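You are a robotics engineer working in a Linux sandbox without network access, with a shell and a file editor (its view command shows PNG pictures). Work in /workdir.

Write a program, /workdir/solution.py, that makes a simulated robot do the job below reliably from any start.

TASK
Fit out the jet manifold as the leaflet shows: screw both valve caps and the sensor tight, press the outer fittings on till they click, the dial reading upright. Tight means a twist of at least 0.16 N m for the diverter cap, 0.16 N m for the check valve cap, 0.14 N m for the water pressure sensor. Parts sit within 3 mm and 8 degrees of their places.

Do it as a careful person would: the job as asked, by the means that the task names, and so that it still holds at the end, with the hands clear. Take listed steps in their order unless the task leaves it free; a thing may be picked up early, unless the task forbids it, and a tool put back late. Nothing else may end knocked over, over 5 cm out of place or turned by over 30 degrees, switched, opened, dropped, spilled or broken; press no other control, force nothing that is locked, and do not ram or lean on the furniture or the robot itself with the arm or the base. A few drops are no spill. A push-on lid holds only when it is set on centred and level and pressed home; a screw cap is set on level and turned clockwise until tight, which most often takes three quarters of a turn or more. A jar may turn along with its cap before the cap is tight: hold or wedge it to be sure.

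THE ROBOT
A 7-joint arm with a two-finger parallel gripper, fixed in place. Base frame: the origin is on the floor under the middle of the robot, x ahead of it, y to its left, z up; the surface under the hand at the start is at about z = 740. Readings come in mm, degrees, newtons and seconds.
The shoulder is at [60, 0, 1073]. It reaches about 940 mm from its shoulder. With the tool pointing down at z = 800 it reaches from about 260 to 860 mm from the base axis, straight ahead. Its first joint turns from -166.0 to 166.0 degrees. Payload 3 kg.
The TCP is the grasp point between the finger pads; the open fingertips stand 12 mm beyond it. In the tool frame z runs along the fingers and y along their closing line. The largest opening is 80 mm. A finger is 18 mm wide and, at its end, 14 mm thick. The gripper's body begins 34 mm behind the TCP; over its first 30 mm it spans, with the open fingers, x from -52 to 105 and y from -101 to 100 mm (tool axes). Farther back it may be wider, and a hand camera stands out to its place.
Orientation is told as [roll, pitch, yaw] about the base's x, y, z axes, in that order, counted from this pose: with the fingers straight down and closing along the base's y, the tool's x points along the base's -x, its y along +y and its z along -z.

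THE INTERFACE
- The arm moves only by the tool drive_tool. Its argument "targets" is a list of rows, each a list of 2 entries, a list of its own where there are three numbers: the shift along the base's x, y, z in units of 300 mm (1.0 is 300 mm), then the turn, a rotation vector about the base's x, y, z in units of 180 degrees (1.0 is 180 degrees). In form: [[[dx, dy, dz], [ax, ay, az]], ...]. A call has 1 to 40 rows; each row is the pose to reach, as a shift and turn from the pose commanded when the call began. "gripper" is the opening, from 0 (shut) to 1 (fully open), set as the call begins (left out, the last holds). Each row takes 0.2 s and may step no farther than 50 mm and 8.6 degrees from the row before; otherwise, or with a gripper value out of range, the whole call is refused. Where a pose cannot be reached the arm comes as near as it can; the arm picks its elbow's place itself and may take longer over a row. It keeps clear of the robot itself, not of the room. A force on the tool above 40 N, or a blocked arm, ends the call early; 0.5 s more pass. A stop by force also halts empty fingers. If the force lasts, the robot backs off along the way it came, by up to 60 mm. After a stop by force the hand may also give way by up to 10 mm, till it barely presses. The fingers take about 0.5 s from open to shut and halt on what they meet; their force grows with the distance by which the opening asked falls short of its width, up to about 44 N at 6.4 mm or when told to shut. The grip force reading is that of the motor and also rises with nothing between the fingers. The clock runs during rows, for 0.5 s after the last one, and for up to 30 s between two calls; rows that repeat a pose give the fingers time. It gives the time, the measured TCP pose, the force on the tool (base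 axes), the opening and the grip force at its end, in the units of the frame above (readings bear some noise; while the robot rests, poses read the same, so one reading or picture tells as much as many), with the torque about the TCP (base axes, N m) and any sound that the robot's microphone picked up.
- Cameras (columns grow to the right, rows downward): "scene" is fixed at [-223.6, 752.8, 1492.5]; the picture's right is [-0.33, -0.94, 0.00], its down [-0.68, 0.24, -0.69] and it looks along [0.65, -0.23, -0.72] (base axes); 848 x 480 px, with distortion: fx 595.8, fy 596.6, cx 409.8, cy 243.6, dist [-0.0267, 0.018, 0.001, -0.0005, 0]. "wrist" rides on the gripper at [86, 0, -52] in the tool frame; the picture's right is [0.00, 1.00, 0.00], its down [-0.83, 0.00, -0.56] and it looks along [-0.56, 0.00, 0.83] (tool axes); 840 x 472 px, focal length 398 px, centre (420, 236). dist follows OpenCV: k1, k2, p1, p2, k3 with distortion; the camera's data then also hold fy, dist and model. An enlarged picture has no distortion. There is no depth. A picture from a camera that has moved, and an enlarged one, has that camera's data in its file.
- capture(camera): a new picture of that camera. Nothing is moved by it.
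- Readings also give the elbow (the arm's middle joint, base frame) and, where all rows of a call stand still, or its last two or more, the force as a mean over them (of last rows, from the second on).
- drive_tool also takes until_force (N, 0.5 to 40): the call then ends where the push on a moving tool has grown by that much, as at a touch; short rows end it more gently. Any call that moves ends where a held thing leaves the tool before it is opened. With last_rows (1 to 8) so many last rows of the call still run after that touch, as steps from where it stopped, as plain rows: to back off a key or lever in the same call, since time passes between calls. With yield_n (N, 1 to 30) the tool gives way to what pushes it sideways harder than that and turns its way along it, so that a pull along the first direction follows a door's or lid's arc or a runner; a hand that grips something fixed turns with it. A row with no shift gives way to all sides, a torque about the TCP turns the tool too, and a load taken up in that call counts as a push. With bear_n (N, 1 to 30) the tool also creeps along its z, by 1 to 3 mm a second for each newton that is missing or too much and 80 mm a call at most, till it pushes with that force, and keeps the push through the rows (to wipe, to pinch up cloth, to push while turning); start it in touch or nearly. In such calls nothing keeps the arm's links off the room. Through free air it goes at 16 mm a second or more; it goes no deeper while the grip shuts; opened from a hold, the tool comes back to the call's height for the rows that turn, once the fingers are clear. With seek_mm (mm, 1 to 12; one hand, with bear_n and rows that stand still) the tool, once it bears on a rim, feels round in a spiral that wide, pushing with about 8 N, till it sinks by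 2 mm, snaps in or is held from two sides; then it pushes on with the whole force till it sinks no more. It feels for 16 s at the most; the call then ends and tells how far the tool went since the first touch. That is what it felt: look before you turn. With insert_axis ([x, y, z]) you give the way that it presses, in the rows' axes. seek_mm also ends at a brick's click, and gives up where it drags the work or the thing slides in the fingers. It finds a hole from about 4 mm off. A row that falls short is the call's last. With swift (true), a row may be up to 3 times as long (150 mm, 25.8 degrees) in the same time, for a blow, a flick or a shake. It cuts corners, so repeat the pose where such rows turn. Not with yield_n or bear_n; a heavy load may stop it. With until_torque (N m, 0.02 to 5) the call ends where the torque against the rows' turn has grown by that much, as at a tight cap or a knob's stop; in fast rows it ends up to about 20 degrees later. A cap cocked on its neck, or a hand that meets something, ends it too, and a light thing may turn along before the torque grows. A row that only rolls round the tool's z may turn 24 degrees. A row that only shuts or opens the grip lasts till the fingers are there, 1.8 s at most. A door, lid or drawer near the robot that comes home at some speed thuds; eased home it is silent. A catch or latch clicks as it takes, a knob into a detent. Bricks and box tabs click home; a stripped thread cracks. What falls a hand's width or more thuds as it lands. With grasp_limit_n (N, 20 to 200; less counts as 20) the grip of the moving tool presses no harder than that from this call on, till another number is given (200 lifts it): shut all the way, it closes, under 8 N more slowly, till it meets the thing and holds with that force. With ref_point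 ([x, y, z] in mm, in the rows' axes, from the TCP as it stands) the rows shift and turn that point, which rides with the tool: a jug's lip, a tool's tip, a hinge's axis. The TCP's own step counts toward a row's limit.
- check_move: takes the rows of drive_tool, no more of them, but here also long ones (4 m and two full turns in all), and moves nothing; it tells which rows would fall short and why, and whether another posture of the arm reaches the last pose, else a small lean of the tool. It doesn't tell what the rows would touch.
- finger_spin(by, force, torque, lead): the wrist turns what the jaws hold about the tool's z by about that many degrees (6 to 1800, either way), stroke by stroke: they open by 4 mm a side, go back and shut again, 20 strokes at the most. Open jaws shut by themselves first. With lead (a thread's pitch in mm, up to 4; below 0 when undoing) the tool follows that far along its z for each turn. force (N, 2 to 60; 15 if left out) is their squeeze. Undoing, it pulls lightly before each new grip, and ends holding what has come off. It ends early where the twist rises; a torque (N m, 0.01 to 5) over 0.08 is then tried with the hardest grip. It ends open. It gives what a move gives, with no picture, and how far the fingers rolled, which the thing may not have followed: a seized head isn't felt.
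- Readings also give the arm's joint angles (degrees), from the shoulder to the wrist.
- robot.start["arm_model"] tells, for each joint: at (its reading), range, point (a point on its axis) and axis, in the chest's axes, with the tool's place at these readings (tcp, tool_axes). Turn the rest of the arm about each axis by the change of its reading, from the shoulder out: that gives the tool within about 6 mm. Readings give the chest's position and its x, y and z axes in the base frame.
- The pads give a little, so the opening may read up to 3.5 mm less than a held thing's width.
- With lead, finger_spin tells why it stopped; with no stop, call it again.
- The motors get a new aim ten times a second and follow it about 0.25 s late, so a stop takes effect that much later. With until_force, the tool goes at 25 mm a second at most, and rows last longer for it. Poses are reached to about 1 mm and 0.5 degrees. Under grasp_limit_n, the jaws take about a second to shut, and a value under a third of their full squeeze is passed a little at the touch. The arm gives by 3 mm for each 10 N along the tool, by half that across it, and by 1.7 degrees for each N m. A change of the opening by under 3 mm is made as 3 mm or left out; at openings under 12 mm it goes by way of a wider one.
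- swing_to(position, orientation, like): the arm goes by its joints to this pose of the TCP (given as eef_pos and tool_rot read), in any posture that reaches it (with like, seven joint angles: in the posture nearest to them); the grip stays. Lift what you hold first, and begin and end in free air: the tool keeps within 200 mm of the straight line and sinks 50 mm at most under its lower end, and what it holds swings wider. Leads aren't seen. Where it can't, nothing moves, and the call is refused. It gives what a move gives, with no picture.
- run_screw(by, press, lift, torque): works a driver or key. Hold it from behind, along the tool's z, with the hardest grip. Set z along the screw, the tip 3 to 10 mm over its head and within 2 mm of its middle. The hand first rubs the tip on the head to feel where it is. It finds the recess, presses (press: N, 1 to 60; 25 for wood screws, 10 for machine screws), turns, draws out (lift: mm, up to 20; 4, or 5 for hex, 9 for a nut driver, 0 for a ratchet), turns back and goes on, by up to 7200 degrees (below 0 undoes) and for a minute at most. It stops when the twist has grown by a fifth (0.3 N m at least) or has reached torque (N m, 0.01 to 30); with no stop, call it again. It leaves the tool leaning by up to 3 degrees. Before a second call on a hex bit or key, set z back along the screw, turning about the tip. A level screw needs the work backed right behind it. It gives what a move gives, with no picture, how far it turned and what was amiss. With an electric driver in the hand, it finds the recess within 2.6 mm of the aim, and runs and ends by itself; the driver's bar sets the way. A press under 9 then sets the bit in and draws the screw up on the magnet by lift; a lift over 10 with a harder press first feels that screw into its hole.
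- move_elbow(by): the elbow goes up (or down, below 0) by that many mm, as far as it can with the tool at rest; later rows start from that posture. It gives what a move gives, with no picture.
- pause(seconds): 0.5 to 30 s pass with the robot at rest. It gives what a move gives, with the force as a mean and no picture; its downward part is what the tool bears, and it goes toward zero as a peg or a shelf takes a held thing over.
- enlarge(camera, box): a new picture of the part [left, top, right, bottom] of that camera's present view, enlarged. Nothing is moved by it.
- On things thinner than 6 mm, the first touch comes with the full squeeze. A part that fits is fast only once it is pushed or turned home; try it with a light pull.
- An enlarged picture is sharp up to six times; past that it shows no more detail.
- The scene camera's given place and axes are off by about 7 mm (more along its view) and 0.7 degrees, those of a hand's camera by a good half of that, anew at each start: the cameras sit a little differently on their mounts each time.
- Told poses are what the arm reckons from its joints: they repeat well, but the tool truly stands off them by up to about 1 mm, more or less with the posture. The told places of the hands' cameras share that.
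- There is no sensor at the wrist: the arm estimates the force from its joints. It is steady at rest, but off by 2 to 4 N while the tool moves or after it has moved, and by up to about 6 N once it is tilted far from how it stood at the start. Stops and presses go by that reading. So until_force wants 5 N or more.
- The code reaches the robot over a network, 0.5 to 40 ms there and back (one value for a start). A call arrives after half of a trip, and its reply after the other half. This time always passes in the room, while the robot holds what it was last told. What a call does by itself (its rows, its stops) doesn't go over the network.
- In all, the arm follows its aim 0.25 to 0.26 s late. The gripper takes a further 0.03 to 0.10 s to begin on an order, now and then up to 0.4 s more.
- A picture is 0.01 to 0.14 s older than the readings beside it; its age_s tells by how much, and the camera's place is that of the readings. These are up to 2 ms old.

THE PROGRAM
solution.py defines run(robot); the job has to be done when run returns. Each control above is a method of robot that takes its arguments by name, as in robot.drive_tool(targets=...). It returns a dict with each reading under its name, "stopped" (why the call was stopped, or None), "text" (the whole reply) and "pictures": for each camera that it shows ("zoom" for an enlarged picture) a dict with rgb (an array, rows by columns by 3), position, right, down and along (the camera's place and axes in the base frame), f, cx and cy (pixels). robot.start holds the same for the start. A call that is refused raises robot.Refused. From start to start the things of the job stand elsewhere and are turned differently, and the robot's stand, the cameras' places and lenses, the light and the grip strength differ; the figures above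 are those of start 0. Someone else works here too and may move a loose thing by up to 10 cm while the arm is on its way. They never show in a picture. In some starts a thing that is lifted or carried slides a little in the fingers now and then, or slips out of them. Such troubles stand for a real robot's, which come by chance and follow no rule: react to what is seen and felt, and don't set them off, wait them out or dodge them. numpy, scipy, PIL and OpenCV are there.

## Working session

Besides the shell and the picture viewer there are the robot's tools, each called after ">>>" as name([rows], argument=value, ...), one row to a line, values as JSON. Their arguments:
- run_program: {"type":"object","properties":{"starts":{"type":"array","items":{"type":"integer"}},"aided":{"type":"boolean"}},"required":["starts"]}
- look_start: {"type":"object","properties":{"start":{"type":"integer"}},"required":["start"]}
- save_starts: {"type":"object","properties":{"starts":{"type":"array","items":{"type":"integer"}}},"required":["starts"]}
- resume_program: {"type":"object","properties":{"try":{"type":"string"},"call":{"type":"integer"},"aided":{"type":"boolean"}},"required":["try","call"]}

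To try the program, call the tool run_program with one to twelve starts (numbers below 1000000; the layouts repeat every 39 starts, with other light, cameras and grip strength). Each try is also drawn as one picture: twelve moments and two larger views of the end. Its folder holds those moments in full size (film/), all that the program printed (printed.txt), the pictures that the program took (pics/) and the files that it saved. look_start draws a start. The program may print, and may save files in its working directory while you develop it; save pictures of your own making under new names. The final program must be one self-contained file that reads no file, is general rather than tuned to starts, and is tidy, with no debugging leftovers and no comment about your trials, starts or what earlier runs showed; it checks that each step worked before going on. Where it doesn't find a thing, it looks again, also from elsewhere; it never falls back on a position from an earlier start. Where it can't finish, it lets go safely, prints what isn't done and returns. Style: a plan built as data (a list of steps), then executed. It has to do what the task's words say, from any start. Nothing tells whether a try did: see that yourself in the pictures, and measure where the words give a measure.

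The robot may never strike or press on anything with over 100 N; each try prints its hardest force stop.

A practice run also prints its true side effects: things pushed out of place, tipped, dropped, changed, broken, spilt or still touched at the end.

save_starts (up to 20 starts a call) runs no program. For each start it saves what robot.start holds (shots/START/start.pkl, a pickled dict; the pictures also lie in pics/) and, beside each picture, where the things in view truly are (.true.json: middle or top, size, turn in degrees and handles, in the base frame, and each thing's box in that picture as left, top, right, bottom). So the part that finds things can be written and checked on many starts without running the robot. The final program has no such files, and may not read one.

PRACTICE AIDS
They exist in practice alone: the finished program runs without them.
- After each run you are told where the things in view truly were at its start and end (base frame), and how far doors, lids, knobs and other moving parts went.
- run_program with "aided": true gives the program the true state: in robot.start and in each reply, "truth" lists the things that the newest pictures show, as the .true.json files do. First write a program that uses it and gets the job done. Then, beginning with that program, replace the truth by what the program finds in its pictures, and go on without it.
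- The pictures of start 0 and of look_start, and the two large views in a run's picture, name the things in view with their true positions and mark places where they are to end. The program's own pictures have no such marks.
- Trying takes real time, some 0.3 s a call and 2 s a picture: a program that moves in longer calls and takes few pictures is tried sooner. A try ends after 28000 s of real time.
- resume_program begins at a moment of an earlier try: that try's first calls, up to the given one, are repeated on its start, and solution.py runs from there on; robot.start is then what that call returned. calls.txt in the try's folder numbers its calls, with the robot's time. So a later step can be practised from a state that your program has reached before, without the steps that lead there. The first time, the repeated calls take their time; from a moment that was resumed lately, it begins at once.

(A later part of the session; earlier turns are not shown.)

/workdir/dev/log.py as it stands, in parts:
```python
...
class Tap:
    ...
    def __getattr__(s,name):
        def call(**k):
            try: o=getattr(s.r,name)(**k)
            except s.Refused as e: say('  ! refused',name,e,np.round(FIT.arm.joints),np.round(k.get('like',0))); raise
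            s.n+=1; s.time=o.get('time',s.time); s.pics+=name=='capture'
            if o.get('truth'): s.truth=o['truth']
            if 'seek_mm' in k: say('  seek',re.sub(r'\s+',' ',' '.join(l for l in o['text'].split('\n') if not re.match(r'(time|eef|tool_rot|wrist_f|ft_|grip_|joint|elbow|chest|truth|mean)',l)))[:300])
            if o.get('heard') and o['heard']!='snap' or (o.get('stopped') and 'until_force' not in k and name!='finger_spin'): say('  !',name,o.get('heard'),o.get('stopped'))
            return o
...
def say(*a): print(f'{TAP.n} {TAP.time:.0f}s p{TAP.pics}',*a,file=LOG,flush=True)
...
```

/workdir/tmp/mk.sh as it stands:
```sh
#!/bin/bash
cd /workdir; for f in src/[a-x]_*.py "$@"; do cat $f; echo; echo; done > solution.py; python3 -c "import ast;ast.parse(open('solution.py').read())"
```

```bash
cd /workdir && grep -H "^[0-9]* [0-9]*s p[0-9]* inspect r gate" runs/02[4-7]*/log.txt runs/033*/log.txt | sed -E 's/runs\/([0-9a-z_]*)\/log.txt:[0-9]+ [0-9]+s p[0-9]+ inspect r gate/\1/' | cut -c1-130 | head -50
python3 - <<'E'
s=open('/workdir/dev/log.py').read()
s=s.replace("            if o.get('heard') and","            if o.get('stopped') and name!='finger_spin' and np.linalg.norm(o.get('wrist_force',[0]))>20 or '40 N' in str(o.get('stopped')): say('  FORCE',name,{a:b for a,b in k.items() if a!='targets'},o.get('wrist_force'),o.get('eef_pos'),o.get('stopped'))\n            if o.get('stopped'): say('  stop',name,np.round(o.get('wrist_force',[0])),str(o.get('stopped'))[:110])\n            if o.get('heard') and")
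open('/workdir/dev/log_force.py','w').write(s)
E
diff -rq src src_034; tmp/mk.sh dev/log_force.py; md5sum solution.py
```

```text
024_start10 at(-0.1 -0.0 41.5) h6  err(0.6 -0.1 0.4) tilt 0/0 spin -3 -0.26 0.37 0.32
024_start13 at(0.1 -0.0 41.5) h6  err(-0.3 0.4 0.4) tilt 0/0 spin 1 -0.26 0.42 0.23
024_start15 at(-0.1 -0.0 41.4) h6  err(0.6 -0.6 0.1) tilt 0/0 spin -2 -0.33 0.46 0.26
024_start18 at(-0.1 -0.0 41.2) h6  err(0.4 -0.1 -0.1) tilt 0/0 spin 1 -0.46 0.43 0.29
024_start23 at(-0.0 -0.0 41.5) h6  err(0.0 0.0 0.4) tilt 0/0 spin -1 -0.17 0.33 0.32
024_start6 at(-0.1 -0.0 41.4) h6  err(1.5 0.5 0.2) tilt 0/0 spin 2 -0.26 0.39 0.34
024_start7 at(0.0 0.0 93.8) h6  err(-55.0 -138.6 97.3) tilt 90/0 OFF TILT 52.07 0.40 -0.49
024_start7 at(-0.0 -0.0 41.3) h6  err(0.5 0.1 0.0) tilt 0/0 spin -4 -0.43 0.36 0.24
024_start8 at(-0.1 -0.0 41.5) h6  err(-0.0 0.5 0.0) tilt 0/0 spin 1 -0.24 0.44 0.23
024_start9 at(0.0 -0.0 41.7) h6  err(84.0 99.5 11.4) tilt 0/0 spin -5 OFF 0.01 0.26 -0.70
024_start9 at(-0.0 0.1 94.0) h6  err(89.2 99.3 64.1) tilt 0/0 spin -5 OFF 52.26 0.36 -0.71
024_start9 at(0.0 -0.0 41.4) h6  err(84.0 99.4 11.5) tilt 0/0 spin -5 OFF -0.26 0.26 -0.69
024_start9 at(-0.0 -0.0 41.4) h6  err(84.1 99.2 11.5) tilt 0/0 spin -5 OFF -0.34 0.28 -0.70
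024_start9 at(0.0 -0.0 41.5) h6  err(83.6 99.7 11.6) tilt 0/0 spin -5 OFF -0.22 0.28 -0.71
024_start9 at(-0.0 -0.0 41.5) h6  err(0.2 -0.9 0.3) tilt 0/0 spin -1 -0.20 0.52 0.28
025_start27 at(0.0 -0.0 81.6) h6  err(256.1 -31.6 52.9) tilt 90/0 OFF TILT 39.85 0.28 -0.59
025_start27 at(0.0 0.0 81.6) h6  err(253.4 -27.7 52.3) tilt 90/0 OFF TILT 39.87 0.36 -0.61
025_start27 at(-0.1 -0.0 41.1) h6  err(-0.7 -0.2 0.0) tilt 0/0 spin -4 -0.62 0.43 0.28
025_start29 at(-0.1 0.0 41.7) h6  err(-1.1 1.0 0.7) tilt 0/0 spin 0 0.01 0.38 0.31
025_start30 at(-0.0 -0.0 41.6) h6  err(1.7 1.3 0.4) tilt 0/0 spin 5 -0.07 0.28 0.27
025_start30 at(-0.0 -0.0 41.8) h6  err(0.5 2.0 0.7) tilt 0/0 spin 5 0.11 0.26 0.27
025_start30 at(-0.1 0.0 41.4) h6  err(2.1 -0.3 0.1) tilt 0/0 spin 5 -0.29 0.36 0.28
025_start30 at(-0.0 -0.0 41.6) h6  err(1.6 1.3 0.3) tilt 0/0 spin 5 -0.14 0.33 0.28
025_start31 at(-0.1 -0.0 41.1) h6  err(0.5 0.5 -0.1) tilt 0/0 spin 0 -0.62 0.42 0.18
025_start32 at(-0.0 -0.0 41.3) h6  err(-0.0 1.2 0.1) tilt 0/0 spin 3 -0.38 0.36 0.24
025_start35 at(0.0 -0.0 41.4) h6  err(-0.9 -1.8 -0.1) tilt 0/0 spin -2 -0.30 0.35 0.27
025_start36 at(-0.0 -0.0 41.9) h6  err(-0.1 0.8 0.7) tilt 0/0 spin 1 0.19 0.41 0.32
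025_start37 at(0.1 -0.0 41.1) h6  err(0.3 0.0 -0.2) tilt 0/0 spin 3 -0.56 0.49 0.30
025_start38 at(-0.0 -0.0 41.6) h6  err(-0.2 -0.2 0.5) tilt 0/0 spin -5 -0.11 0.36 0.27
026_start27 at(-0.1 -0.0 41.2) h6  err(-0.6 -0.3 0.1) tilt 0/0 spin -1 -0.49 0.44 0.28
026_start35 at(-0.0 -0.0 42.0) h6  err(-2.0 -0.9 0.9) tilt 0/0 spin 1 0.34 0.46 0.31
026_start38 at(-0.0 0.0 41.4) h6  err(157.4 17.7 4.0) tilt 0/0 spin 30 OFF -0.27 0.19 -0.73
026_start38 at(0.1 0.0 41.7) h6  err(-0.0 -1.0 0.5) tilt 0/0 spin -0 -0.02 0.43 0.26
026_start42 at(-0.0 0.0 41.6) h6  err(112.6 113.5 9.0) tilt 0/0 spin 9 OFF -0.06 0.16 -0.71
026_start42 at(-0.1 0.0 41.9) h6  err(-0.9 -0.4 0.9) tilt 0/0 spin -4 0.18 0.38 0.25
026_start59 at(0.0 0.0 41.7) h6  err(-0.4 0.8 0.7) tilt 0/0 spin 4 0.02 0.27 0.28
026_start61 at(-0.1 -0.0 41.4) h6  err(-0.4 -0.2 0.3) tilt 0/0 spin 1 -0.28 0.48 0.29
026_start63 at(-0.1 0.0 41.8) h6  err(-0.8 -0.4 0.8) tilt 0/0 spin 2 0.08 0.42 0.28
026_start64 at(0.0 -0.0 41.5) h6  err(0.1 -1.1 0.1) tilt 0/0 spin -2 -0.22 0.30 0.27
026_start73 at(-0.0 0.0 41.5) h6  err(233.4 -175.9 -3.8) tilt 0/0 spin 51 OFF -0.17 0.19 -0.72
026_start73 at(-0.0 0.0 41.7) h6  err(232.8 -176.7 -3.1) tilt 0/0 spin 51 OFF 0.00 0.21 -0.72
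026_start73 at(0.0 0.0 81.3) h6  err(236.6 -177.1 36.0) tilt 0/0 spin 51 OFF 39.61 0.30 -0.72
026_start73 at(0.0 0.0 80.8) h6  err(237.2 -176.2 35.4) tilt 0/0 spin 51 OFF 39.08 0.30 -0.71
026_start73 at(-0.0 0.0 68.7) h6  err(236.5 -175.4 23.7) tilt 0/0 spin 51 OFF 26.99 0.28 -0.70
026_start73 at(0.0 0.0 81.5) h6  err(236.5 -177.2 36.3) tilt 0/0 spin 51 OFF 39.75 0.29 -0.72
026_start73 at(0.0 -0.0 41.8) h6  err(270.6 -110.2 -7.2) tilt 0/0 spin 51 OFF 0.05 0.19 -0.70
026_start73 at(-0.0 -0.0 41.7) h6  err(270.2 -111.1 -6.6) tilt 0/0 spin 51 OFF -0.05 0.18 -0.70
026_start73 at(0.0 -0.0 81.1) h6  err(237.9 -175.5 34.1) tilt 0/0 spin 51 OFF 39.35 0.30 -0.72
026_start73 at(-0.0 0.0 69.4) h6  err(236.3 -175.9 24.4) tilt 0/0 spin 51 OFF 27.73 0.29 -0.71
026_start73 at(-0.0 0.0 41.7) h6  err(232.8 -176.7 -2.1) tilt 0/0 spin 51 OFF 0.01 0.20 -0.71
3c94d94234ee631d4177cd2c800c4dd0  solution.py
```

>>> run_program(starts=[291,288,258,262,220], aided=true)

```text
start 291: the program ran to its end; ended at 1200 s after 648 calls; force stops 0; side effects: none; picture: runs/036_start291/film.png
truly, at the start (base frame, mm): diverter gate middle [682.0, 228.0, 778.0], turned 47.0 degrees; stem gland middle [408.0, 218.0, 751.0], turned 98.0 degrees; check valve poppet middle [581.0, 271.0, 763.0], turned -2.0 degrees; coil spring middle [429.0, 315.0, 759.0], turned 44.0 degrees; diverter cap middle [748.0, -172.0, 748.0], turned -25.0 degrees; valve handwheel middle [756.0, 272.0, 752.0], turned 9.0 degrees; check valve cap middle [776.0, 106.0, 755.0], turned -27.0 degrees; hose barb middle [565.0, 151.0, 751.0], turned -2.0 degrees; hose barb middle [472.0, 232.0, 751.0], turned -25.0 degrees; hose barb middle [516.0, -203.0, 751.0], turned -2.0 degrees; blanking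 stopper middle [555.0, -28.0, 752.0], turned 38.0 degrees; pressure gauge middle [565.0, -135.0, 760.0], turned -91.0 degrees; water pressure sensor middle [451.0, -99.0, 755.0], turned 14.0 degrees; drain cap middle [620.0, -139.0, 750.0], turned -53.0 degrees; small capacitor middle [545.0, -297.0, 772.0], turned -90.0 degrees; capacitor boot middle [535.0, -360.0, 751.0], turned -90.0 degrees
truly, at the end (base frame, mm): stem gland middle [665.0, 136.0, 811.0], turned 82.0 degrees; diverter cap middle [665.0, 136.0, 808.0], turned -39.0 degrees; valve handwheel middle [666.0, 136.0, 836.0], turned 90.0 degrees; check valve cap middle [665.0, 72.0, 815.0], turned 108.0 degrees; hose barb middle [665.0, 28.0, 824.0], turned -150.0 degrees; hose barb middle [665.0, -6.0, 824.0], turned -151.0 degrees; hose barb middle [665.0, -74.0, 824.0], turned -150.0 degrees; blanking stopper middle [665.0, -40.0, 816.0], turned -150.0 degrees; pressure gauge middle [717.0, 11.0, 806.0], turned -91.0 degrees; water pressure sensor middle [615.0, -23.0, 811.0], turned -121.0 degrees; drain cap middle [615.0, -74.0, 796.0], turned -125.0 degrees; gauge stand middle [787.0, -22.0, 748.0], turned -90.0 degrees; small capacitor middle [545.0, -297.0, 772.0], turned -90.0 degrees; manifold leaflet middle [933.0, 61.0, 873.0], turned -93.0 degrees
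truly, parts that move: bench grinder switch turns from -7 (shut) to 7 (open) degrees: -7 at the start, -7 to -7 on the way, -7 at the end
diverter gate: the held thing left the tool; the commanded pose is now the measured one
fitted 14 cpu 126

start 288: the program ran to its end; ended at 1341 s after 742 calls; force stops 0; side effects: none; picture: runs/036_start288/film.png
truly, at the start (base frame, mm): diverter gate middle [177.0, 487.0, 778.0], turned 24.0 degrees; stem gland middle [286.0, 683.0, 751.0], turned -20.0 degrees; check valve poppet middle [187.0, 669.0, 763.0], turned -72.0 degrees; coil spring middle [438.0, 316.0, 759.0], turned -160.0 degrees; diverter cap middle [644.0, 377.0, 748.0], turned 172.0 degrees; valve handwheel middle [358.0, 757.0, 752.0], turned 165.0 degrees; check valve cap middle [275.0, 424.0, 755.0], turned -135.0 degrees; hose barb middle [266.0, 529.0, 751.0], turned -59.0 degrees; hose barb middle [487.0, 392.0, 751.0], turned 103.0 degrees; hose barb middle [406.0, 451.0, 751.0], turned -9.0 degrees; blanking stopper middle [534.0, 351.0, 752.0], turned -124.0 degrees; pressure gauge middle [596.0, 504.0, 760.0], turned -145.0 degrees; water pressure sensor middle [487.0, 692.0, 755.0], turned -93.0 degrees; drain cap middle [538.0, 452.0, 750.0], turned -164.0 degrees; gauge stand middle [572.0, 612.0, 748.0], turned -45.0 degrees; small capacitor middle [595.0, 246.0, 772.0], turned -45.0 degrees
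truly, at the end (base frame, mm): stem gland middle [374.0, 637.0, 811.0], turned -65.0 degrees; diverter cap middle [374.0, 637.0, 808.0], turned -82.0 degrees; valve handwheel middle [375.0, 637.0, 836.0], turned -45.0 degrees; check valve cap middle [419.0, 592.0, 815.0], turned 108.0 degrees; hose barb middle [450.0, 561.0, 824.0], turned -105.0 degrees; hose barb middle [522.0, 489.0, 824.0], turned -105.0 degrees; hose barb middle [474.0, 537.0, 824.0], turned -105.0 degrees; blanking stopper middle [498.0, 513.0, 816.0], turned 77.0 degrees; pressure gauge middle [499.0, 586.0, 806.0], turned -44.0 degrees; water pressure sensor middle [451.0, 489.0, 811.0], turned 14.0 degrees; drain cap middle [487.0, 453.0, 796.0], turned 137.0 degrees; gauge stand middle [572.0, 612.0, 748.0], turned -45.0 degrees; small capacitor middle [595.0, 246.0, 772.0], turned -45.0 degrees; manifold leaflet middle [617.0, 764.0, 873.0], turned -46.0 degrees
truly, parts that move: bench grinder wheels turns from 0 (shut) to 180 (open) degrees: 0 at the start, 0 to 0 on the way, 0 at the end
check valve poppet: the held thing left the tool; the commanded pose is now the measured one
blanking stopper: stopped in row 3: the held thing left the tool; the commanded pose is now the measured one
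fitted 14 cpu 182

start 258: the program ran to its end; ended at 1183 s after 636 calls; force stops 0; side effects: none; picture: runs/036_start258/film.png
truly, at the start (base frame, mm): diverter gate middle [740.0, 308.0, 778.0], turned -177.0 degrees; stem gland middle [539.0, 232.0, 751.0], turned -75.0 degrees; check valve poppet middle [441.0, 95.0, 763.0], turned 121.0 degrees; coil spring middle [426.0, 213.0, 759.0], turned 136.0 degrees; diverter cap middle [564.0, -109.0, 748.0], turned -100.0 degrees; valve handwheel middle [808.0, 325.0, 752.0], turned -166.0 degrees; check valve cap middle [546.0, 302.0, 755.0], turned 173.0 degrees; hose barb middle [416.0, -175.0, 751.0], turned -1.0 degrees; hose barb middle [349.0, 233.0, 751.0], turned -50.0 degrees; hose barb middle [524.0, 112.0, 751.0], turned 129.0 degrees; blanking stopper middle [750.0, 120.0, 752.0], turned -7.0 degrees; pressure gauge middle [612.0, -207.0, 760.0], turned -154.0 degrees; water pressure sensor middle [761.0, 231.0, 755.0], turned 56.0 degrees; drain cap middle [801.0, 129.0, 750.0], turned 153.0 degrees; small capacitor middle [545.0, -247.0, 772.0], turned -90.0 degrees; gauge stand middle [787.0, 28.0, 748.0], turned -90.0 degrees
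truly, at the end (base frame, mm): stem gland middle [665.0, 186.0, 811.0], turned -90.0 degrees; diverter cap middle [665.0, 186.0, 808.0], turned -83.0 degrees; valve handwheel middle [666.0, 186.0, 836.0], turned -134.0 degrees; check valve cap middle [665.0, 122.0, 815.0], turned 26.0 degrees; hose barb middle [665.0, 78.0, 824.0], turned -147.0 degrees; hose barb middle [665.0, -24.0, 824.0], turned 154.0 degrees; hose barb middle [665.0, 44.0, 824.0], turned -150.0 degrees; blanking stopper middle [665.0, 10.0, 816.0], turned -149.0 degrees; pressure gauge middle [717.0, 61.0, 806.0], turned -93.0 degrees; water pressure sensor middle [615.0, 27.0, 811.0], turned -108.0 degrees; drain cap middle [615.0, -24.0, 796.0], turned 3.0 degrees; gauge stand middle [787.0, 28.0, 748.0], turned -90.0 degrees; small capacitor middle [545.0, -247.0, 772.0], turned -90.0 degrees; manifold leaflet middle [944.0, 118.0, 873.0], turned -90.0 degrees
truly, parts that move: bench grinder switch turns from -7 (shut) to 7 (open) degrees: -7 at the start, -7 to -7 on the way, -7 at the end
fitted 14 cpu 132

start 262: the program ran to its end; ended at 1509 s after 811 calls; force stops 0; side effects: none; picture: runs/036_start262/film.png
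truly, at the start (base frame, mm): diverter gate middle [302.0, 328.0, 778.0], turned 67.0 degrees; stem gland middle [523.0, 666.0, 751.0], turned 123.0 degrees; check valve poppet middle [441.0, 349.0, 763.0], turned -69.0 degrees; coil spring middle [446.0, 634.0, 759.0], turned 14.0 degrees; diverter cap middle [732.0, 271.0, 748.0], turned 142.0 degrees; valve handwheel middle [406.0, 455.0, 752.0], turned 61.0 degrees; check valve cap middle [499.0, 313.0, 755.0], turned 25.0 degrees; hose barb middle [629.0, 317.0, 751.0], turned 174.0 degrees; hose barb middle [304.0, 530.0, 751.0], turned 107.0 degrees; hose barb middle [374.0, 602.0, 751.0], turned -128.0 degrees; blanking stopper middle [233.0, 399.0, 752.0], turned -42.0 degrees; pressure gauge middle [599.0, 563.0, 761.0], turned 40.0 degrees; water pressure sensor middle [565.0, 603.0, 755.0], turned 69.0 degrees; drain cap middle [474.0, 157.0, 750.0], turned -131.0 degrees
truly, at the end (base frame, mm): stem gland middle [480.0, 531.0, 811.0], turned -42.0 degrees; diverter cap middle [480.0, 531.0, 808.0], turned -111.0 degrees; valve handwheel middle [480.0, 531.0, 836.0], turned 90.0 degrees; check valve cap middle [525.0, 486.0, 815.0], turned 57.0 degrees; hose barb middle [556.0, 455.0, 824.0], turned -162.0 degrees; hose barb middle [629.0, 383.0, 824.0], turned -165.0 degrees; hose barb middle [580.0, 431.0, 824.0], turned 73.0 degrees; blanking stopper middle [604.0, 407.0, 816.0], turned 75.0 degrees; pressure gauge middle [605.0, 480.0, 806.0], turned -47.0 degrees; water pressure sensor middle [557.0, 383.0, 811.0], turned -77.0 degrees; drain cap middle [593.0, 347.0, 796.0], turned 94.0 degrees; gauge stand middle [678.0, 506.0, 748.0], turned -45.0 degrees; small capacitor middle [701.0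, 140.0, 772.0], turned -45.0 degrees; manifold leaflet middle [730.0, 675.0, 873.0], turned -45.0 degrees
truly, parts that move: bench grinder switch turns from -7 (shut) to 7 (open) degrees: -7 at the start, -7 to -7 on the way, -7 at the end; bench grinder wheels turns from 0 (shut) to 180 (open) degrees: 0 at the start, 0 to 0 on the way, 0 at the end
hose barb: the hose barb is not seen to be home
blanking stopper: the held thing left the tool; the commanded pose is now the measured one
fitted 14 cpu 233

start 220: the program ran to its end; ended at 1291 s after 713 calls; force stops 0; side effects: none; picture: runs/036_start220/film.png
truly, at the start (base frame, mm): diverter gate middle [472.0, -30.0, 778.0], turned -147.0 degrees; stem gland middle [799.0, 168.0, 751.0], turned -177.0 degrees; check valve poppet middle [429.0, 234.0, 763.0], turned 54.0 degrees; coil spring middle [566.0, 137.0, 759.0], turned -17.0 degrees; diverter cap middle [751.0, -144.0, 748.0], turned -4.0 degrees; valve handwheel middle [640.0, 221.0, 752.0], turned -116.0 degrees; check valve cap middle [555.0, 226.0, 755.0], turned 145.0 degrees; hose barb middle [583.0, -30.0, 752.0], turned 7.0 degrees; hose barb middle [797.0, 79.0, 751.0], turned -162.0 degrees; hose barb middle [486.0, -162.0, 751.0], turned -145.0 degrees; blanking stopper middle [664.0, -117.0, 752.0], turned -140.0 degrees; pressure gauge middle [583.0, -86.0, 760.0], turned -86.0 degrees; water pressure sensor middle [534.0, 67.0, 755.0], turned -174.0 degrees; drain cap middle [768.0, -236.0, 750.0], turned -74.0 degrees; small capacitor middle [545.0, -297.0, 772.0], turned -90.0 degrees; gauge stand middle [787.0, -22.0, 748.0], turned -90.0 degrees
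truly, at the end (base frame, mm): stem gland middle [665.0, 135.0, 811.0], turned -147.0 degrees; diverter cap middle [665.0, 136.0, 808.0], turned -77.0 degrees; valve handwheel middle [665.0, 136.0, 836.0], turned 134.0 degrees; check valve cap middle [665.0, 72.0, 815.0], turned -152.0 degrees; hose barb middle [665.0, -6.0, 824.0], turned 152.0 degrees; hose barb middle [665.0, 28.0, 824.0], turned -150.0 degrees; hose barb middle [665.0, -74.0, 824.0], turned -31.0 degrees; blanking stopper middle [665.0, -40.0, 816.0], turned -150.0 degrees; pressure gauge middle [717.0, 11.0, 806.0], turned -91.0 degrees; water pressure sensor middle [615.0, -23.0, 811.0], turned -116.0 degrees; drain cap middle [615.0, -74.0, 796.0], turned 45.0 degrees; gauge stand middle [787.0, -22.0, 748.0], turned -90.0 degrees; small capacitor middle [545.0, -297.0, 772.0], turned -90.0 degrees; manifold leaflet middle [944.0, 68.0, 873.0], turned -90.0 degrees
stem gland: the stem gland is not where it was
hose barb: the hose barb is not seen to be home
fitted 14 cpu 140
```

```bash
cd /workdir && cp tmp/final_034.py solution.py && md5sum solution.py; grep -H " inspect r gate" runs/036*/log.txt runs/033*/log.txt runs/027*/log.txt | grep -v OFF | sed -E 's/runs\/([0-9a-z_]*)\/log.txt:[0-9]+ [0-9]+s p[0-9]+ inspect r gate/\1/' | cut -c1-110; echo; grep -H "FORCE" runs/036*/log.txt | cut -c1-330; echo; grep -h "pressed" runs/036*/log.txt | sed -E 's/.*pressed//' | awk '{print}' | head -40
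```

```text
f75e33059026025bf0a1997ca94502dd  solution.py
036_start220 at(-0.0 -0.0 41.2) h6  err(-0.6 0.8 -0.1) tilt 0/0 spin -4 -0.51 0.40 0.23
036_start258 at(-0.1 -0.0 41.4) h6  err(-0.0 -0.4 0.1) tilt 0/0 spin 0 -0.26 0.43 0.24
036_start262 at(-0.0 0.0 41.5) h6  err(-0.2 -0.3 0.3) tilt 0/0 spin 1 -0.25 0.50 0.21
036_start288 at(0.0 -0.0 41.0) h6  err(0.4 -0.9 0.0) tilt 0/0 spin -2 -0.70 0.46 0.24
036_start291 at(-0.1 -0.0 41.7) h6  err(-0.6 -0.6 0.6) tilt 0/0 spin -0 -0.01 0.50 0.35
033_start102 at(-0.0 0.0 41.9) h6  err(0.8 0.8 0.8) tilt 0/0 spin 3 0.22 0.38 0.30
033_start103 at(-0.0 -0.0 40.6) h6  err(1.1 -0.0 -0.7) tilt 0/0 spin -3 -1.13 0.46 0.31
033_start76 at(-0.0 -0.0 41.1) h6  err(1.2 0.1 -0.2) tilt 0/0 spin 3 -0.62 0.48 0.27
033_start81 at(-0.1 -0.0 41.3) h6  err(0.4 0.2 0.1) tilt 0/0 spin -1 -0.37 0.49 0.27
033_start91 at(-0.1 0.0 41.5) h6  err(0.2 0.1 0.4) tilt 0/0 spin 2 -0.18 0.45 0.28
033_start95 at(-0.0 -0.0 41.1) h6  err(1.0 -0.7 -0.1) tilt 0/0 spin 4 -0.60 0.37 0.30
027_start40 at(-0.1 -0.0 41.0) h6  err(-0.6 -0.3 -0.3) tilt 0/0 spin 1 -0.67 0.45 0.32
027_start41 at(-0.0 0.0 41.8) h6  err(-0.0 0.2 0.6) tilt 0/0 spin -0 0.13 0.32 0.31
027_start43 at(-0.1 -0.0 41.1) h6  err(0.1 0.2 -0.2) tilt 0/0 spin -11 -0.63 0.46 0.27
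027_start46 at(-0.1 0.0 41.5) h6  err(-0.6 -0.3 0.5) tilt 0/0 spin -1 -0.19 0.50 0.26
027_start47 at(0.1 -0.0 41.4) h6  err(-0.0 -0.4 0.2) tilt 0/0 spin 0 -0.28 0.45 0.27
027_start49 at(0.0 0.0 41.8) h6  err(-1.5 -1.2 0.9) tilt 0/0 spin -0 0.13 0.35 0.31
027_start50 at(-0.1 0.0 41.6) h6  err(-0.8 0.1 0.7) tilt 0/0 spin 3 -0.07 0.39 0.32
027_start73 at(-0.1 -0.0 41.0) h6  err(0.9 -0.4 -0.3) tilt 0/0 spin -9 -0.74 0.48 0.32


 15.0 84.3 [-10.   1.  26.] -2
 12.5 58.5 [-8.  2. 27.] -2
 10.0 58.2 [-7.  1. 22.] -1
 10.0 58.6 [-5.  2. 21.] -1
 10.0 58.5 [-4.  2. 22.] -1
 15.0 58.6 [-9.  2. 29.] 0
 10.0 45.8 [-6.  1. 16.] 0
 5.0 46.3 [-1.  1.  8.] 0
 15.0 84.1 [-12.  -4.  29.] 1
 10.0 59.2 [-7. -1. 22.] 0
 10.0 59.2 [-7. -2. 21.] 0
 10.0 59.4 [-6. -1. 21.] 1
 10.0 58.9 [-5. -1. 19.] -3
 12.5 46.4 [-7. -1. 22.] 0
 5.0 46.8 [-1. -2.  8.] -2
 15.0 84.0 [-6. -4. 25.] 0
 12.5 61.1 [-3. -3. 25.] -1
 12.5 59.0 [-3. -3. 23.] -1
 15.0 58.3 [-9. -6. 26.] 0
 12.5 60.0 [-6. -3. 24.] 0
 10.0 58.9 [-4. -2. 19.] -2
 12.5 46.1 [-6. -4. 19.] -1
 7.5 46.6 [-6.  1. 13.] -1
 15.0 83.6 [-4. -4. 24.] 0
 12.5 58.5 [-11.  -4.  23.] -1
 12.5 58.6 [-10.  -2.  23.] -1
 10.0 60.1 [-11.  -3.  21.] -1
 15.0 58.2 [-13.  -5.  30.] 0
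 12.5 46.1 [-9. -6. 23.] 0
 5.0 45.4 [-4. -3.  9.] 0
 15.0 84.1 [-9. -2. 26.] 0
 10.0 59.4 [-4.  5. 23.] 0
 12.5 59.2 [-10.   6.  28.] 1
 10.0 58.7 [-6.  5. 24.] 0
 10.0 59.1 [-5.  7. 24.] 1
 10.0 46.2 [-2. -1. 16.] -1
 5.0 47.1 [-3.  1.  9.] 0
```

```bash
cd /workdir && for r in 027_start43 027_start73 036_start291 036_start220; do echo "== $r"; awk '/stem gland| gland /&&/choose/{exit} {print}' runs/$r/log.txt | grep -E "gate|MISHAP|DROP|drop" | grep -v stock | cut -c1-190 | head -32; done
```

```text
== 027_start43
45 86s p13 DROP hose barb [-147.  -73.  111.]
46 86s p13 MISHAP dropped on purpose
66 117s p16 inspect r gate at(-0.0 0.0 71.1) h6  err(150.1 -181.4 33.7) tilt 0/0 spin 23 OFF 29.43 0.33 -0.69
93 163s p25 examine r gate at(24.7 -230.7 21.7) h12  err(0.5 0.1 0.5) tilt 0/0 spin -67 0.44 0.67 0.33
114 203s p29 DROP hose barb [-145.  -76.   93.]
115 204s p29 MISHAP dropped on purpose
135 234s p32 inspect r gate at(-0.0 0.0 41.6) h6  err(147.7 -180.8 5.8) tilt 0/0 spin 23 OFF -0.10 0.24 -0.71
162 277s p41 examine r gate at(24.7 -230.7 21.7) h12  err(0.5 0.1 0.5) tilt 0/0 spin -67 0.45 0.67 0.33
190 325s p46 choose diverter gate [2.4]
194 334s p47 look r gate at(24.7 -231.0 21.7) h6 moved(0.2 0.1 0.0)(0.0 0.0 0.0) err(0.3 -0.4 0.4) tilt 0/0 spin -1 0.49 0.50
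198 338s p48 reach r gate at(24.6 -230.9 21.5) h6  err(0.5 -0.4 0.3) tilt 0/0 spin -1 0.53 0.46
199 339s p48 shut r gate at(24.6 -230.9 21.5) h6  err(0.3 0.5 -0.7) tilt 0/0 spin -1 10.20 10.00
202 343s p48 DROP diverter gate [  12. -145.  101.]
203 344s p48 MISHAP dropped on purpose
208 348s p49 hover r gate at(12.6 -146.5 71.3) h6 moved(0.2 0.0 0.1)(0.0 -0.2 0.0) err(25.7 -66.6 71.0) tilt 90/0 OFF TILT 0.27
218 365s p50 inspect r gate at(0.0 -0.0 71.3) h6  err(65.8 -177.5 61.5) tilt 90/0 OFF TILT 29.60 0.31 -0.68
245 411s p59 examine r gate at(67.3 -170.9 20.5) h2  err(0.5 -0.1 0.4) tilt 90/90 0.44 0.39 0.65
245 411s p59 choose diverter gate [inf]
249 430s p60 look r gate at(67.6 -171.6 20.5) h19 moved(0.1 0.7 0.1)(0.0 -0.1 -0.0) err(0.1 -0.4 0.3) tilt 90/90 0.47 0.34
253 434s p61 reach r gate at(67.5 -171.6 20.4) h19  err(0.3 -0.4 0.1) tilt 90/91 0.55 0.44
254 436s p61 shut r gate at(67.5 -171.6 20.4) h19  err(0.3 -0.4 0.1) tilt 90/91 40.60 41.00
259 440s p62 hover r gate at(59.9 -269.8 50.5) h24 moved(-0.0 0.1 -0.1)(-0.1 1.8 0.2) err(0.2 -0.8 0.9) tilt 87/88 0.55
261 444s p62 down r gate at(59.9 -270.1 21.6) h23  err(0.3 -0.1 0.7) tilt 89/90 1.15
264 447s p62 choose diverter gate [inf]
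270 473s p63 look r gate at(60.3 -266.5 20.5) h48 moved(-0.3 3.5 -0.3)(0.1 0.5 -0.1) err(-0.2 -0.7 0.1) tilt 90/90 0.47 0.45
274 477s p64 reach r gate at(60.4 -266.7 20.3) h49  err(-0.1 -0.6 0.1) tilt 90/90 0.48 0.39
275 479s p64 shut r gate at(60.4 -266.7 20.3) h49  err(0.5 -0.6 0.9) tilt 90/90 10.20 10.00
279 494s p64 DROP diverter gate [  29. -267.  110.]
280 495s p64 MISHAP dropped on purpose
285 499s p65 hover r gate at(41.4 -293.2 93.7) h41 moved(-0.0 -0.0 0.0)(-0.0 0.1 0.0) err(130.6 -47.5 36.7) tilt 90/45 OFF TILT 0.24
288 504s p66 hover r gate at(60.2 -269.8 52.1) h42 moved(-0.1 -0.0 -0.1)(-0.0 0.4 0.0) err(65.2 83.2 7.5) tilt 90/1 OFF TILT 0.29
290 508s p66 down r gate at(59.5 -269.9 18.9) h42  err(43.1 83.7 -18.1) tilt 90/0 OFF TILT -2.76
== 027_start73
56 107s p15 choose diverter gate [3.9]
61 119s p16 look r gate at(-40.0 -288.0 21.7) h18 moved(-1.3 -0.3 -0.4)(0.0 0.0 0.0) err(1.1 -0.3 0.9) tilt 0/0 spin -9 0.54 0.56
65 123s p17 reach r gate at(-40.0 -287.9 21.6) h18  err(1.2 -0.2 0.8) tilt 0/0 spin -9 0.53 0.49
66 125s p17 shut r gate at(-40.0 -287.9 21.6) h18  err(1.6 -0.2 -0.1) tilt 0/0 spin -9 10.00 10.00
72 130s p18 hover r gate at(0.2 0.0 110.9) h18 moved(0.1 -0.1 0.2)(0.0 -0.6 0.0) err(1.6 0.3 -0.8) tilt 0/0 spin -9 0.60
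73 132s p18 entry r gate at(-0.2 -0.3 97.5) h19  err(1.0 0.2 -0.4) tilt 1/0 spin -9
74 136s p18 touch r gate at(0.2 -0.1 45.5) h19  err(0.4 0.1 -1.6) tilt 1/0 spin -9 23.78 25.00 0.00
80 142s p19 inspect r gate at(-0.1 -0.0 41.0) h6  err(0.9 -0.4 -0.3) tilt 0/0 spin -9 -0.74 0.48 0.32
== 036_start291
44 88s p13 MISHAP the held thing left the tool; the commanded pose is now the measured one
52 100s p14 inspect r gate at(-0.0 0.0 41.7) h6  err(55.3 77.2 15.0) tilt 0/0 spin -43 OFF -0.04 0.17 -0.71
80 142s p23 examine r gate at(-93.0 16.7 21.7) h2  err(0.4 -0.3 0.6) tilt 0/0 spin 47 0.49 0.74 0.37
86 150s p25 choose diverter gate [2.2]
90 161s p26 look r gate at(-92.6 16.5 21.7) h0 moved(0.2 0.4 0.0)(0.0 0.0 0.0) err(0.1 -0.1 0.5) tilt 0/0 spin -1 0.51 0.39
94 165s p27 reach r gate at(-92.8 16.4 21.0) h0  err(0.4 0.0 -0.1) tilt 0/0 spin -1 0.59 0.38
95 166s p27 shut r gate at(-92.8 16.4 21.0) h0  err(-0.2 0.8 -1.1) tilt 0/0 spin -0 10.30 10.00
101 172s p28 hover r gate at(-0.2 -0.9 108.7) h0 moved(-0.7 0.1 -0.4)(0.0 -0.9 0.0) err(0.3 -0.4 -0.5) tilt 0/1 spin 0 0.58
102 174s p28 entry r gate at(-0.2 -0.3 97.8) h1  err(-0.1 -0.3 -0.4) tilt 1/0 spin 1
103 179s p28 touch r gate at(0.4 -0.4 42.4) h1  err(0.0 0.1 -0.8) tilt 1/0 spin 1 20.68 22.50 0.00
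109 188s p29 inspect r gate at(-0.1 -0.0 41.7) h6  err(-0.6 -0.6 0.6) tilt 0/0 spin -0 -0.01 0.50 0.35
== 036_start220
95 182s p20 choose diverter gate [2.3]
99 188s p21 look r gate at(165.2 -192.4 21.7) h6 moved(-0.0 0.6 0.0)(0.0 0.0 0.0) err(-0.2 -0.1 0.4) tilt 0/0 spin -3 0.52 0.52
103 192s p22 reach r gate at(165.2 -192.2 21.5) h6  err(-0.0 -0.1 0.2) tilt 0/0 spin -3 0.56 0.48
104 194s p22 shut r gate at(165.2 -192.2 21.5) h6  err(0.1 -0.1 -0.8) tilt 0/0 spin -3 10.10 10.00
110 199s p23 hover r gate at(-0.2 0.6 108.1) h6 moved(-0.3 0.1 -0.1)(-0.0 -0.0 -0.0) err(-0.5 0.5 -0.2) tilt 0/0 spin -4 0.48
111 200s p23 entry r gate at(-0.3 0.6 97.7) h6  err(-0.4 0.4 -0.6) tilt 0/0 spin -4
112 206s p23 touch r gate at(0.0 -0.1 42.1) h6  err(0.3 0.1 -0.2) tilt 0/0 spin -4 20.42 22.50 0.00
118 211s p24 inspect r gate at(-0.0 -0.0 41.2) h6  err(-0.6 0.8 -0.1) tilt 0/0 spin -4 -0.51 0.40 0.23
```

```bash
cd /workdir && cat src/j_scene.py; grep -n "GATE" -A6 src/b_things.py | head -50; grep -n "def spin" -B1 -A32 src/i_find.py
```

```text
# ---------------------------------------------------------------- knowing where things are

class Scene:
    """What is known of the things on the table, and the looking that keeps it true."""

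    def __init__(self, arm, eyes):
        self.arm, self.eyes = arm, eyes
        self.props = leaflet(85, 150, width=560)        # the leaflet and the stand, once seen
        self.parts = []
        self.portrait = None                            # of the part that was taken last

    def others(self, *but):
        return [*self.props, *(s for part in self.parts if part not in but for s in part.solids)]

    def heights(self, *but):
        return Heights(self.others(*but))

    def loose(self):
        return [part for part in self.parts if not part.fitted]

    def evidence(self, pictures, part, **options):
        """What pictures tell about a part, or about as much of it as stands out of its place."""
        sunk = [step.sunk + step.place[2] - part.pose[2, 3] for step in PLAN if part.is_at(step)]
        seen = Part(part.kind.above(min(sunk[0], part.kind.length - 8)) if sunk else part.kind,
                    part.pose)
        return Evidence(pictures, seen.kind, seen.middle,
                        [*MANIFOLD, *FURNITURE, *self.others(part)], **options)

    def survey(self, views):
        heights = self.heights()
        return [self.eyes.look(*view, heights) for view in views]

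    def spot_manifold(self):
        """Find the manifold roughly, turning the arm aside to look again if need be."""
        frame, score = sight_manifold(self.eyes.scene)
        for aside in (-35, 70, -105, 140):
            note("spot", score)
            if score > .1:
                break
            self.arm.swing(pose(rot=about(Z, aside)) @ self.arm.target,
                           self.arm.joints + aside * np.eye(7)[0])
            frame, score = max(map(sight_manifold, (self.eyes.shoot(), self.eyes.overview())),
                               key=lambda found: found[1])
        if score <= .1:
            raise Mishap("the manifold is not to be seen")
        return frame

    def find_all(self):
        """Find the manifold, the leaflet and the parts."""
        self.arm.frame = self.spot_manifold()
        for _ in range(3):
            pictures = self.survey(SURVEY[:1])
            frame, score = sight_manifold(pictures[0])
            self.arm.frame = frame if score > .1 else self.arm.frame
            pictures += self.survey(SURVEY[1:] + CLOSE_VIEWS)
            frame, mount, misfit = calibrate(pictures, self.arm.frame)
            note("calibrate", score, misfit)
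            if misfit < 1:
                break
        else:
            raise Mishap("the manifold's bores are not to be seen")
        self.arm.frame, self.eyes.mount = frame, mount
        pictures = [self.eyes.place(picture) for picture in pictures]
        far_side = [pictures[k] for k in (0, 1, 4, 5, 6)]
        place, score = sight_leaflet(far_side)
        if score > .2:
            self.props = leaflet(*place)
        place, score = sight_stand(far_side)
        if score > .1:
            self.props += stand(*place)
        self.take_stock(pictures)

    def take_stock(self, pictures, thorough=False):
        """Find anew all the parts that are not at their places; look wider if some are missed."""
        placed = [part for part in self.parts if any(map(part.is_at, PLAN))]
        wanted = [step.kind for step in PLAN if not any(part.is_at(step) for part in placed)]
        known = [*MANIFOLD, *FURNITURE, *self.props, *(s for part in placed for s in part.solids)]
        self.parts = placed + find_parts(pictures, wanted, known)
        if thorough or len(self.parts) < len(PLAN):
            note("missing", len(PLAN) - len(self.parts))
            self.parts = placed + find_parts(pictures + self.survey(WIDER_VIEWS), wanted, known)
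        note("stock", self.parts)

    def examine(self, part, pictures):
        """Look at a part from two more sides to see how it rests: it may have fallen any way up."""
        views = [(part.middle, heading, 58, 200) for heading in (40, 140)]
        evidence = self.evidence(pictures + self.survey(views), part, slack=20)
        found = [evidence.sharpen(evidence.rest(part.middle, lean)) for lean in part.kind.rests]
        frame, _ = max(found, key=evidence.merit)
        note("examine", part, frame, _, *map(evidence.merit, found))
        part.pose = evidence.spin(frame)

    def review(self, doubted, thorough):
        """Take stock anew; examine the parts that have moved, and those of a doubted kind."""
        trusted = [part for part in self.parts if part.kind is not doubted]
        pictures = self.survey(SURVEY)
        self.take_stock(pictures, thorough)
        for part in self.loose():
            if not any(map(part.is_at, PLAN)) and not any(map(part.is_like, trusted)):
                self.examine(part, pictures)

    def look_closely(self, part):
        """Make a loose part's pose exact by a picture from where the hand is."""
        picture = self.eyes.shoot()
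        evidence = self.evidence([picture], part)
        frame, plain = evidence.sharpen(evidence.slide(part.pose, 2, 2), trust=.03)
        note("look", part, frame, plain, evidence.fit(frame))
        if evidence.patches and (plain < .33 or evidence.fit(frame) < -.3):
            raise Mishap(f"the {part.kind.name} is not where it was")
        part.pose = frame
        return picture

    def look_between_fingers(self, part, earlier):
        """See that a part is still there, and just how it lies between the open fingers."""
        picture = self.eyes.shoot()
        evidence, last = self.evidence([earlier, picture], part), self.evidence([picture], part)
        turns = 3 * lies(part.pose)
        part.pose, _ = evidence.trace(part.pose, np.diag([1, 1, 1, turns, turns, turns]))
        _, plain = last.trace(part.pose, np.eye(6) / 9)
        note("reach", part, part.pose, plain, last.fit(part.pose))
        if last.patches and (plain < .3 or last.fit(part.pose) < -.3):
            raise Mishap(f"the {part.kind.name} is not where it was")
        part.pose = evidence.spin(part.pose, least=.12)
        in_sight = [patch for patch in last.patches if patch.sight(part.middle) > .3]
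        self.portrait = Portrait(in_sight[0], part) if in_sight else None

    def look_in_hand(self, part, grasp):
        """The grasp that a picture shows: a part may slide, or swing between the pads."""
        picture, tool = self.eyes.shoot(), self.arm.tool
        if self.portrait:
            grasp = self.portrait.slid(picture, tool, grasp)
        part.pose = tool @ inverse(grasp)
        motions = np.diag([1, .3, 1, .5, 3, .5]) @ np.kron(np.eye(2), tool[:3, :3].T)
        frame, _ = self.evidence([picture], part).trace(part.pose, motions)
        note("hover", part, frame, _)
        part.pose = frame
        return inverse(frame) @ tool

    def inspect(self, step, part, aside=0):
        """Look at a step's place, and tell whether a part stands there; if so, how high."""
        middle = carry(pose(step.place), [step.kind.above(step.sunk).heart])[0]
        heading = (90 if middle[1] < 1 else 180) + aside
        picture = self.eyes.look(middle, heading, 50, 170, self.heights())
        part.pose = pose(step.place)
        evidence = self.evidence([picture], part, slack=30)
        found = [evidence.trace(raised(part.pose, height), np.diag([.5, .5, 2, 1, 1, 0]))
                 for height in range(0, step.entry - step.place[2] + 1, 3)]
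        merits = [evidence.merit(one) + .1 * (one is found[0]) for one in found]
        part.pose, plain = found[np.argmax(merits)]
        if step.how == "press":
            part.pose = evidence.spin(part.pose)
        note("inspect", part, part.pose, part.pose[2, 3] - step.place[2], plain, evidence.fit(part.pose))
        return plain + evidence.fit(part.pose) > .42
89:GATE = Kind("diverter gate", (
90-    drum(0, 40, 20.5, "grey"), drum(40, 65, 5, "grey"), drum(65, 77, 4, "grey")),
91-    ((60.5, 5), (30, 20.5)), (0, 90), 2, CROSS_HOLE)
92-GLAND = Kind("stem gland", (
93-    drum(0, 3, 20, "yellow"), drum(3, 6, 20.3, None), drum(6, 9, 20, "yellow"),
94-    drum(9, 22, 9, "yellow")), ((17.5, 9), (5, 20.3)), (0, 131, 180))
95-DIVERTER_CAP = Kind("diverter cap", (drum(0, 16, 30, "black"),), ((10, 30),), (0,))
--
170:    Step(GATE, (0, 0, 20), 72, 50, "set"),
171-    Step(GLAND, (0, 0, 60), 97, 8, "set"),
172-    Step(DIVERTER_CAP, (0, 0, 60), 97, 0, "screw", twist=.16),
173-    Step(HANDWHEEL, (0, 0, 84), 97, 0, "press"),
174-    Step(POPPET, (64, 0, 38), 72, 30, "set"),
175-    Step(SPRING, (64, 0, 44), 84, 24, "set"),
176-    Step(CHECK_CAP, (64, 0, 60), 84, 0, "screw", twist=.16),
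209-
210:    def spin(self, frame, least=0):
211-        """The pose turned round its axis as the part's mark shows, if that shows plainly enough."""
212-        if not self.kind.mark:
213-            return self.square(frame) if self.kind.folds and not lies(frame) else frame
214-        mark, period = self.kind.mark, 360 // self.kind.folds
215-        spun = pose(rot=about(Z, range(360)))
216-        points = carry(spun, mark.on)
217-        normals = Z if mark.on[0, 2] > self.kind.length - 3 else unit(points * (1, 1, 0))
218-        sums = np.zeros((2, 360))
219-        for patch in self.patches:
220-            picture = patch.picture
221-            eye = carry(inverse(frame), picture.camera[None, :3, 3])[0]
222-            weights = np.maximum((unit(eye - points) * normals).sum(2) - .25, 0) * patch.scale
223-            weights *= patch.sees(carry(frame @ spun, mark.on))
224-            on, off = (picture.sample(picture.project(carry(frame @ spun, some)))[..., mark.channel]
225-                       for some in (mark.on, mark.off))
226-            sums += (weights * np.sqrt(abs(on - off))).mean(1), weights.mean(1)
227-        total, weight = gaussian_filter1d(sums.reshape(2, -1, period).sum(1), 2, mode="wrap")
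228-        profile = (total - weight * total.sum() / (weight.sum() + 1e-6)) / np.sqrt(weight + .1)
229-        return frame @ spun[int(wrap(profile.argmax(), period))] if profile.max() > least else frame
230-
231-
232-class Portrait:
233-    """Edges seen on a part between the open fingers, by which it is known again when held."""
234-
235-    def __init__(self, patch, part):
236-        picture = patch.picture
237-        grain, outline = picture.grain(.7), np.zeros_like(picture.open)
238-        for solid in part.solids:
239-            fill(outline, picture.outline(solid.corners), 1)
240-        plain = (cv2.dilate(outline, np.ones((7, 7))) > 0) & (np.linalg.norm(grain, axis=2) > .45)
241-        rows, columns = np.random.default_rng(0).permutation(np.argwhere(plain))[:300].T
242-        rays = unit(np.c_[np.c_[columns, rows] - picture.centre, np.full(len(rows), picture.focal)])
```

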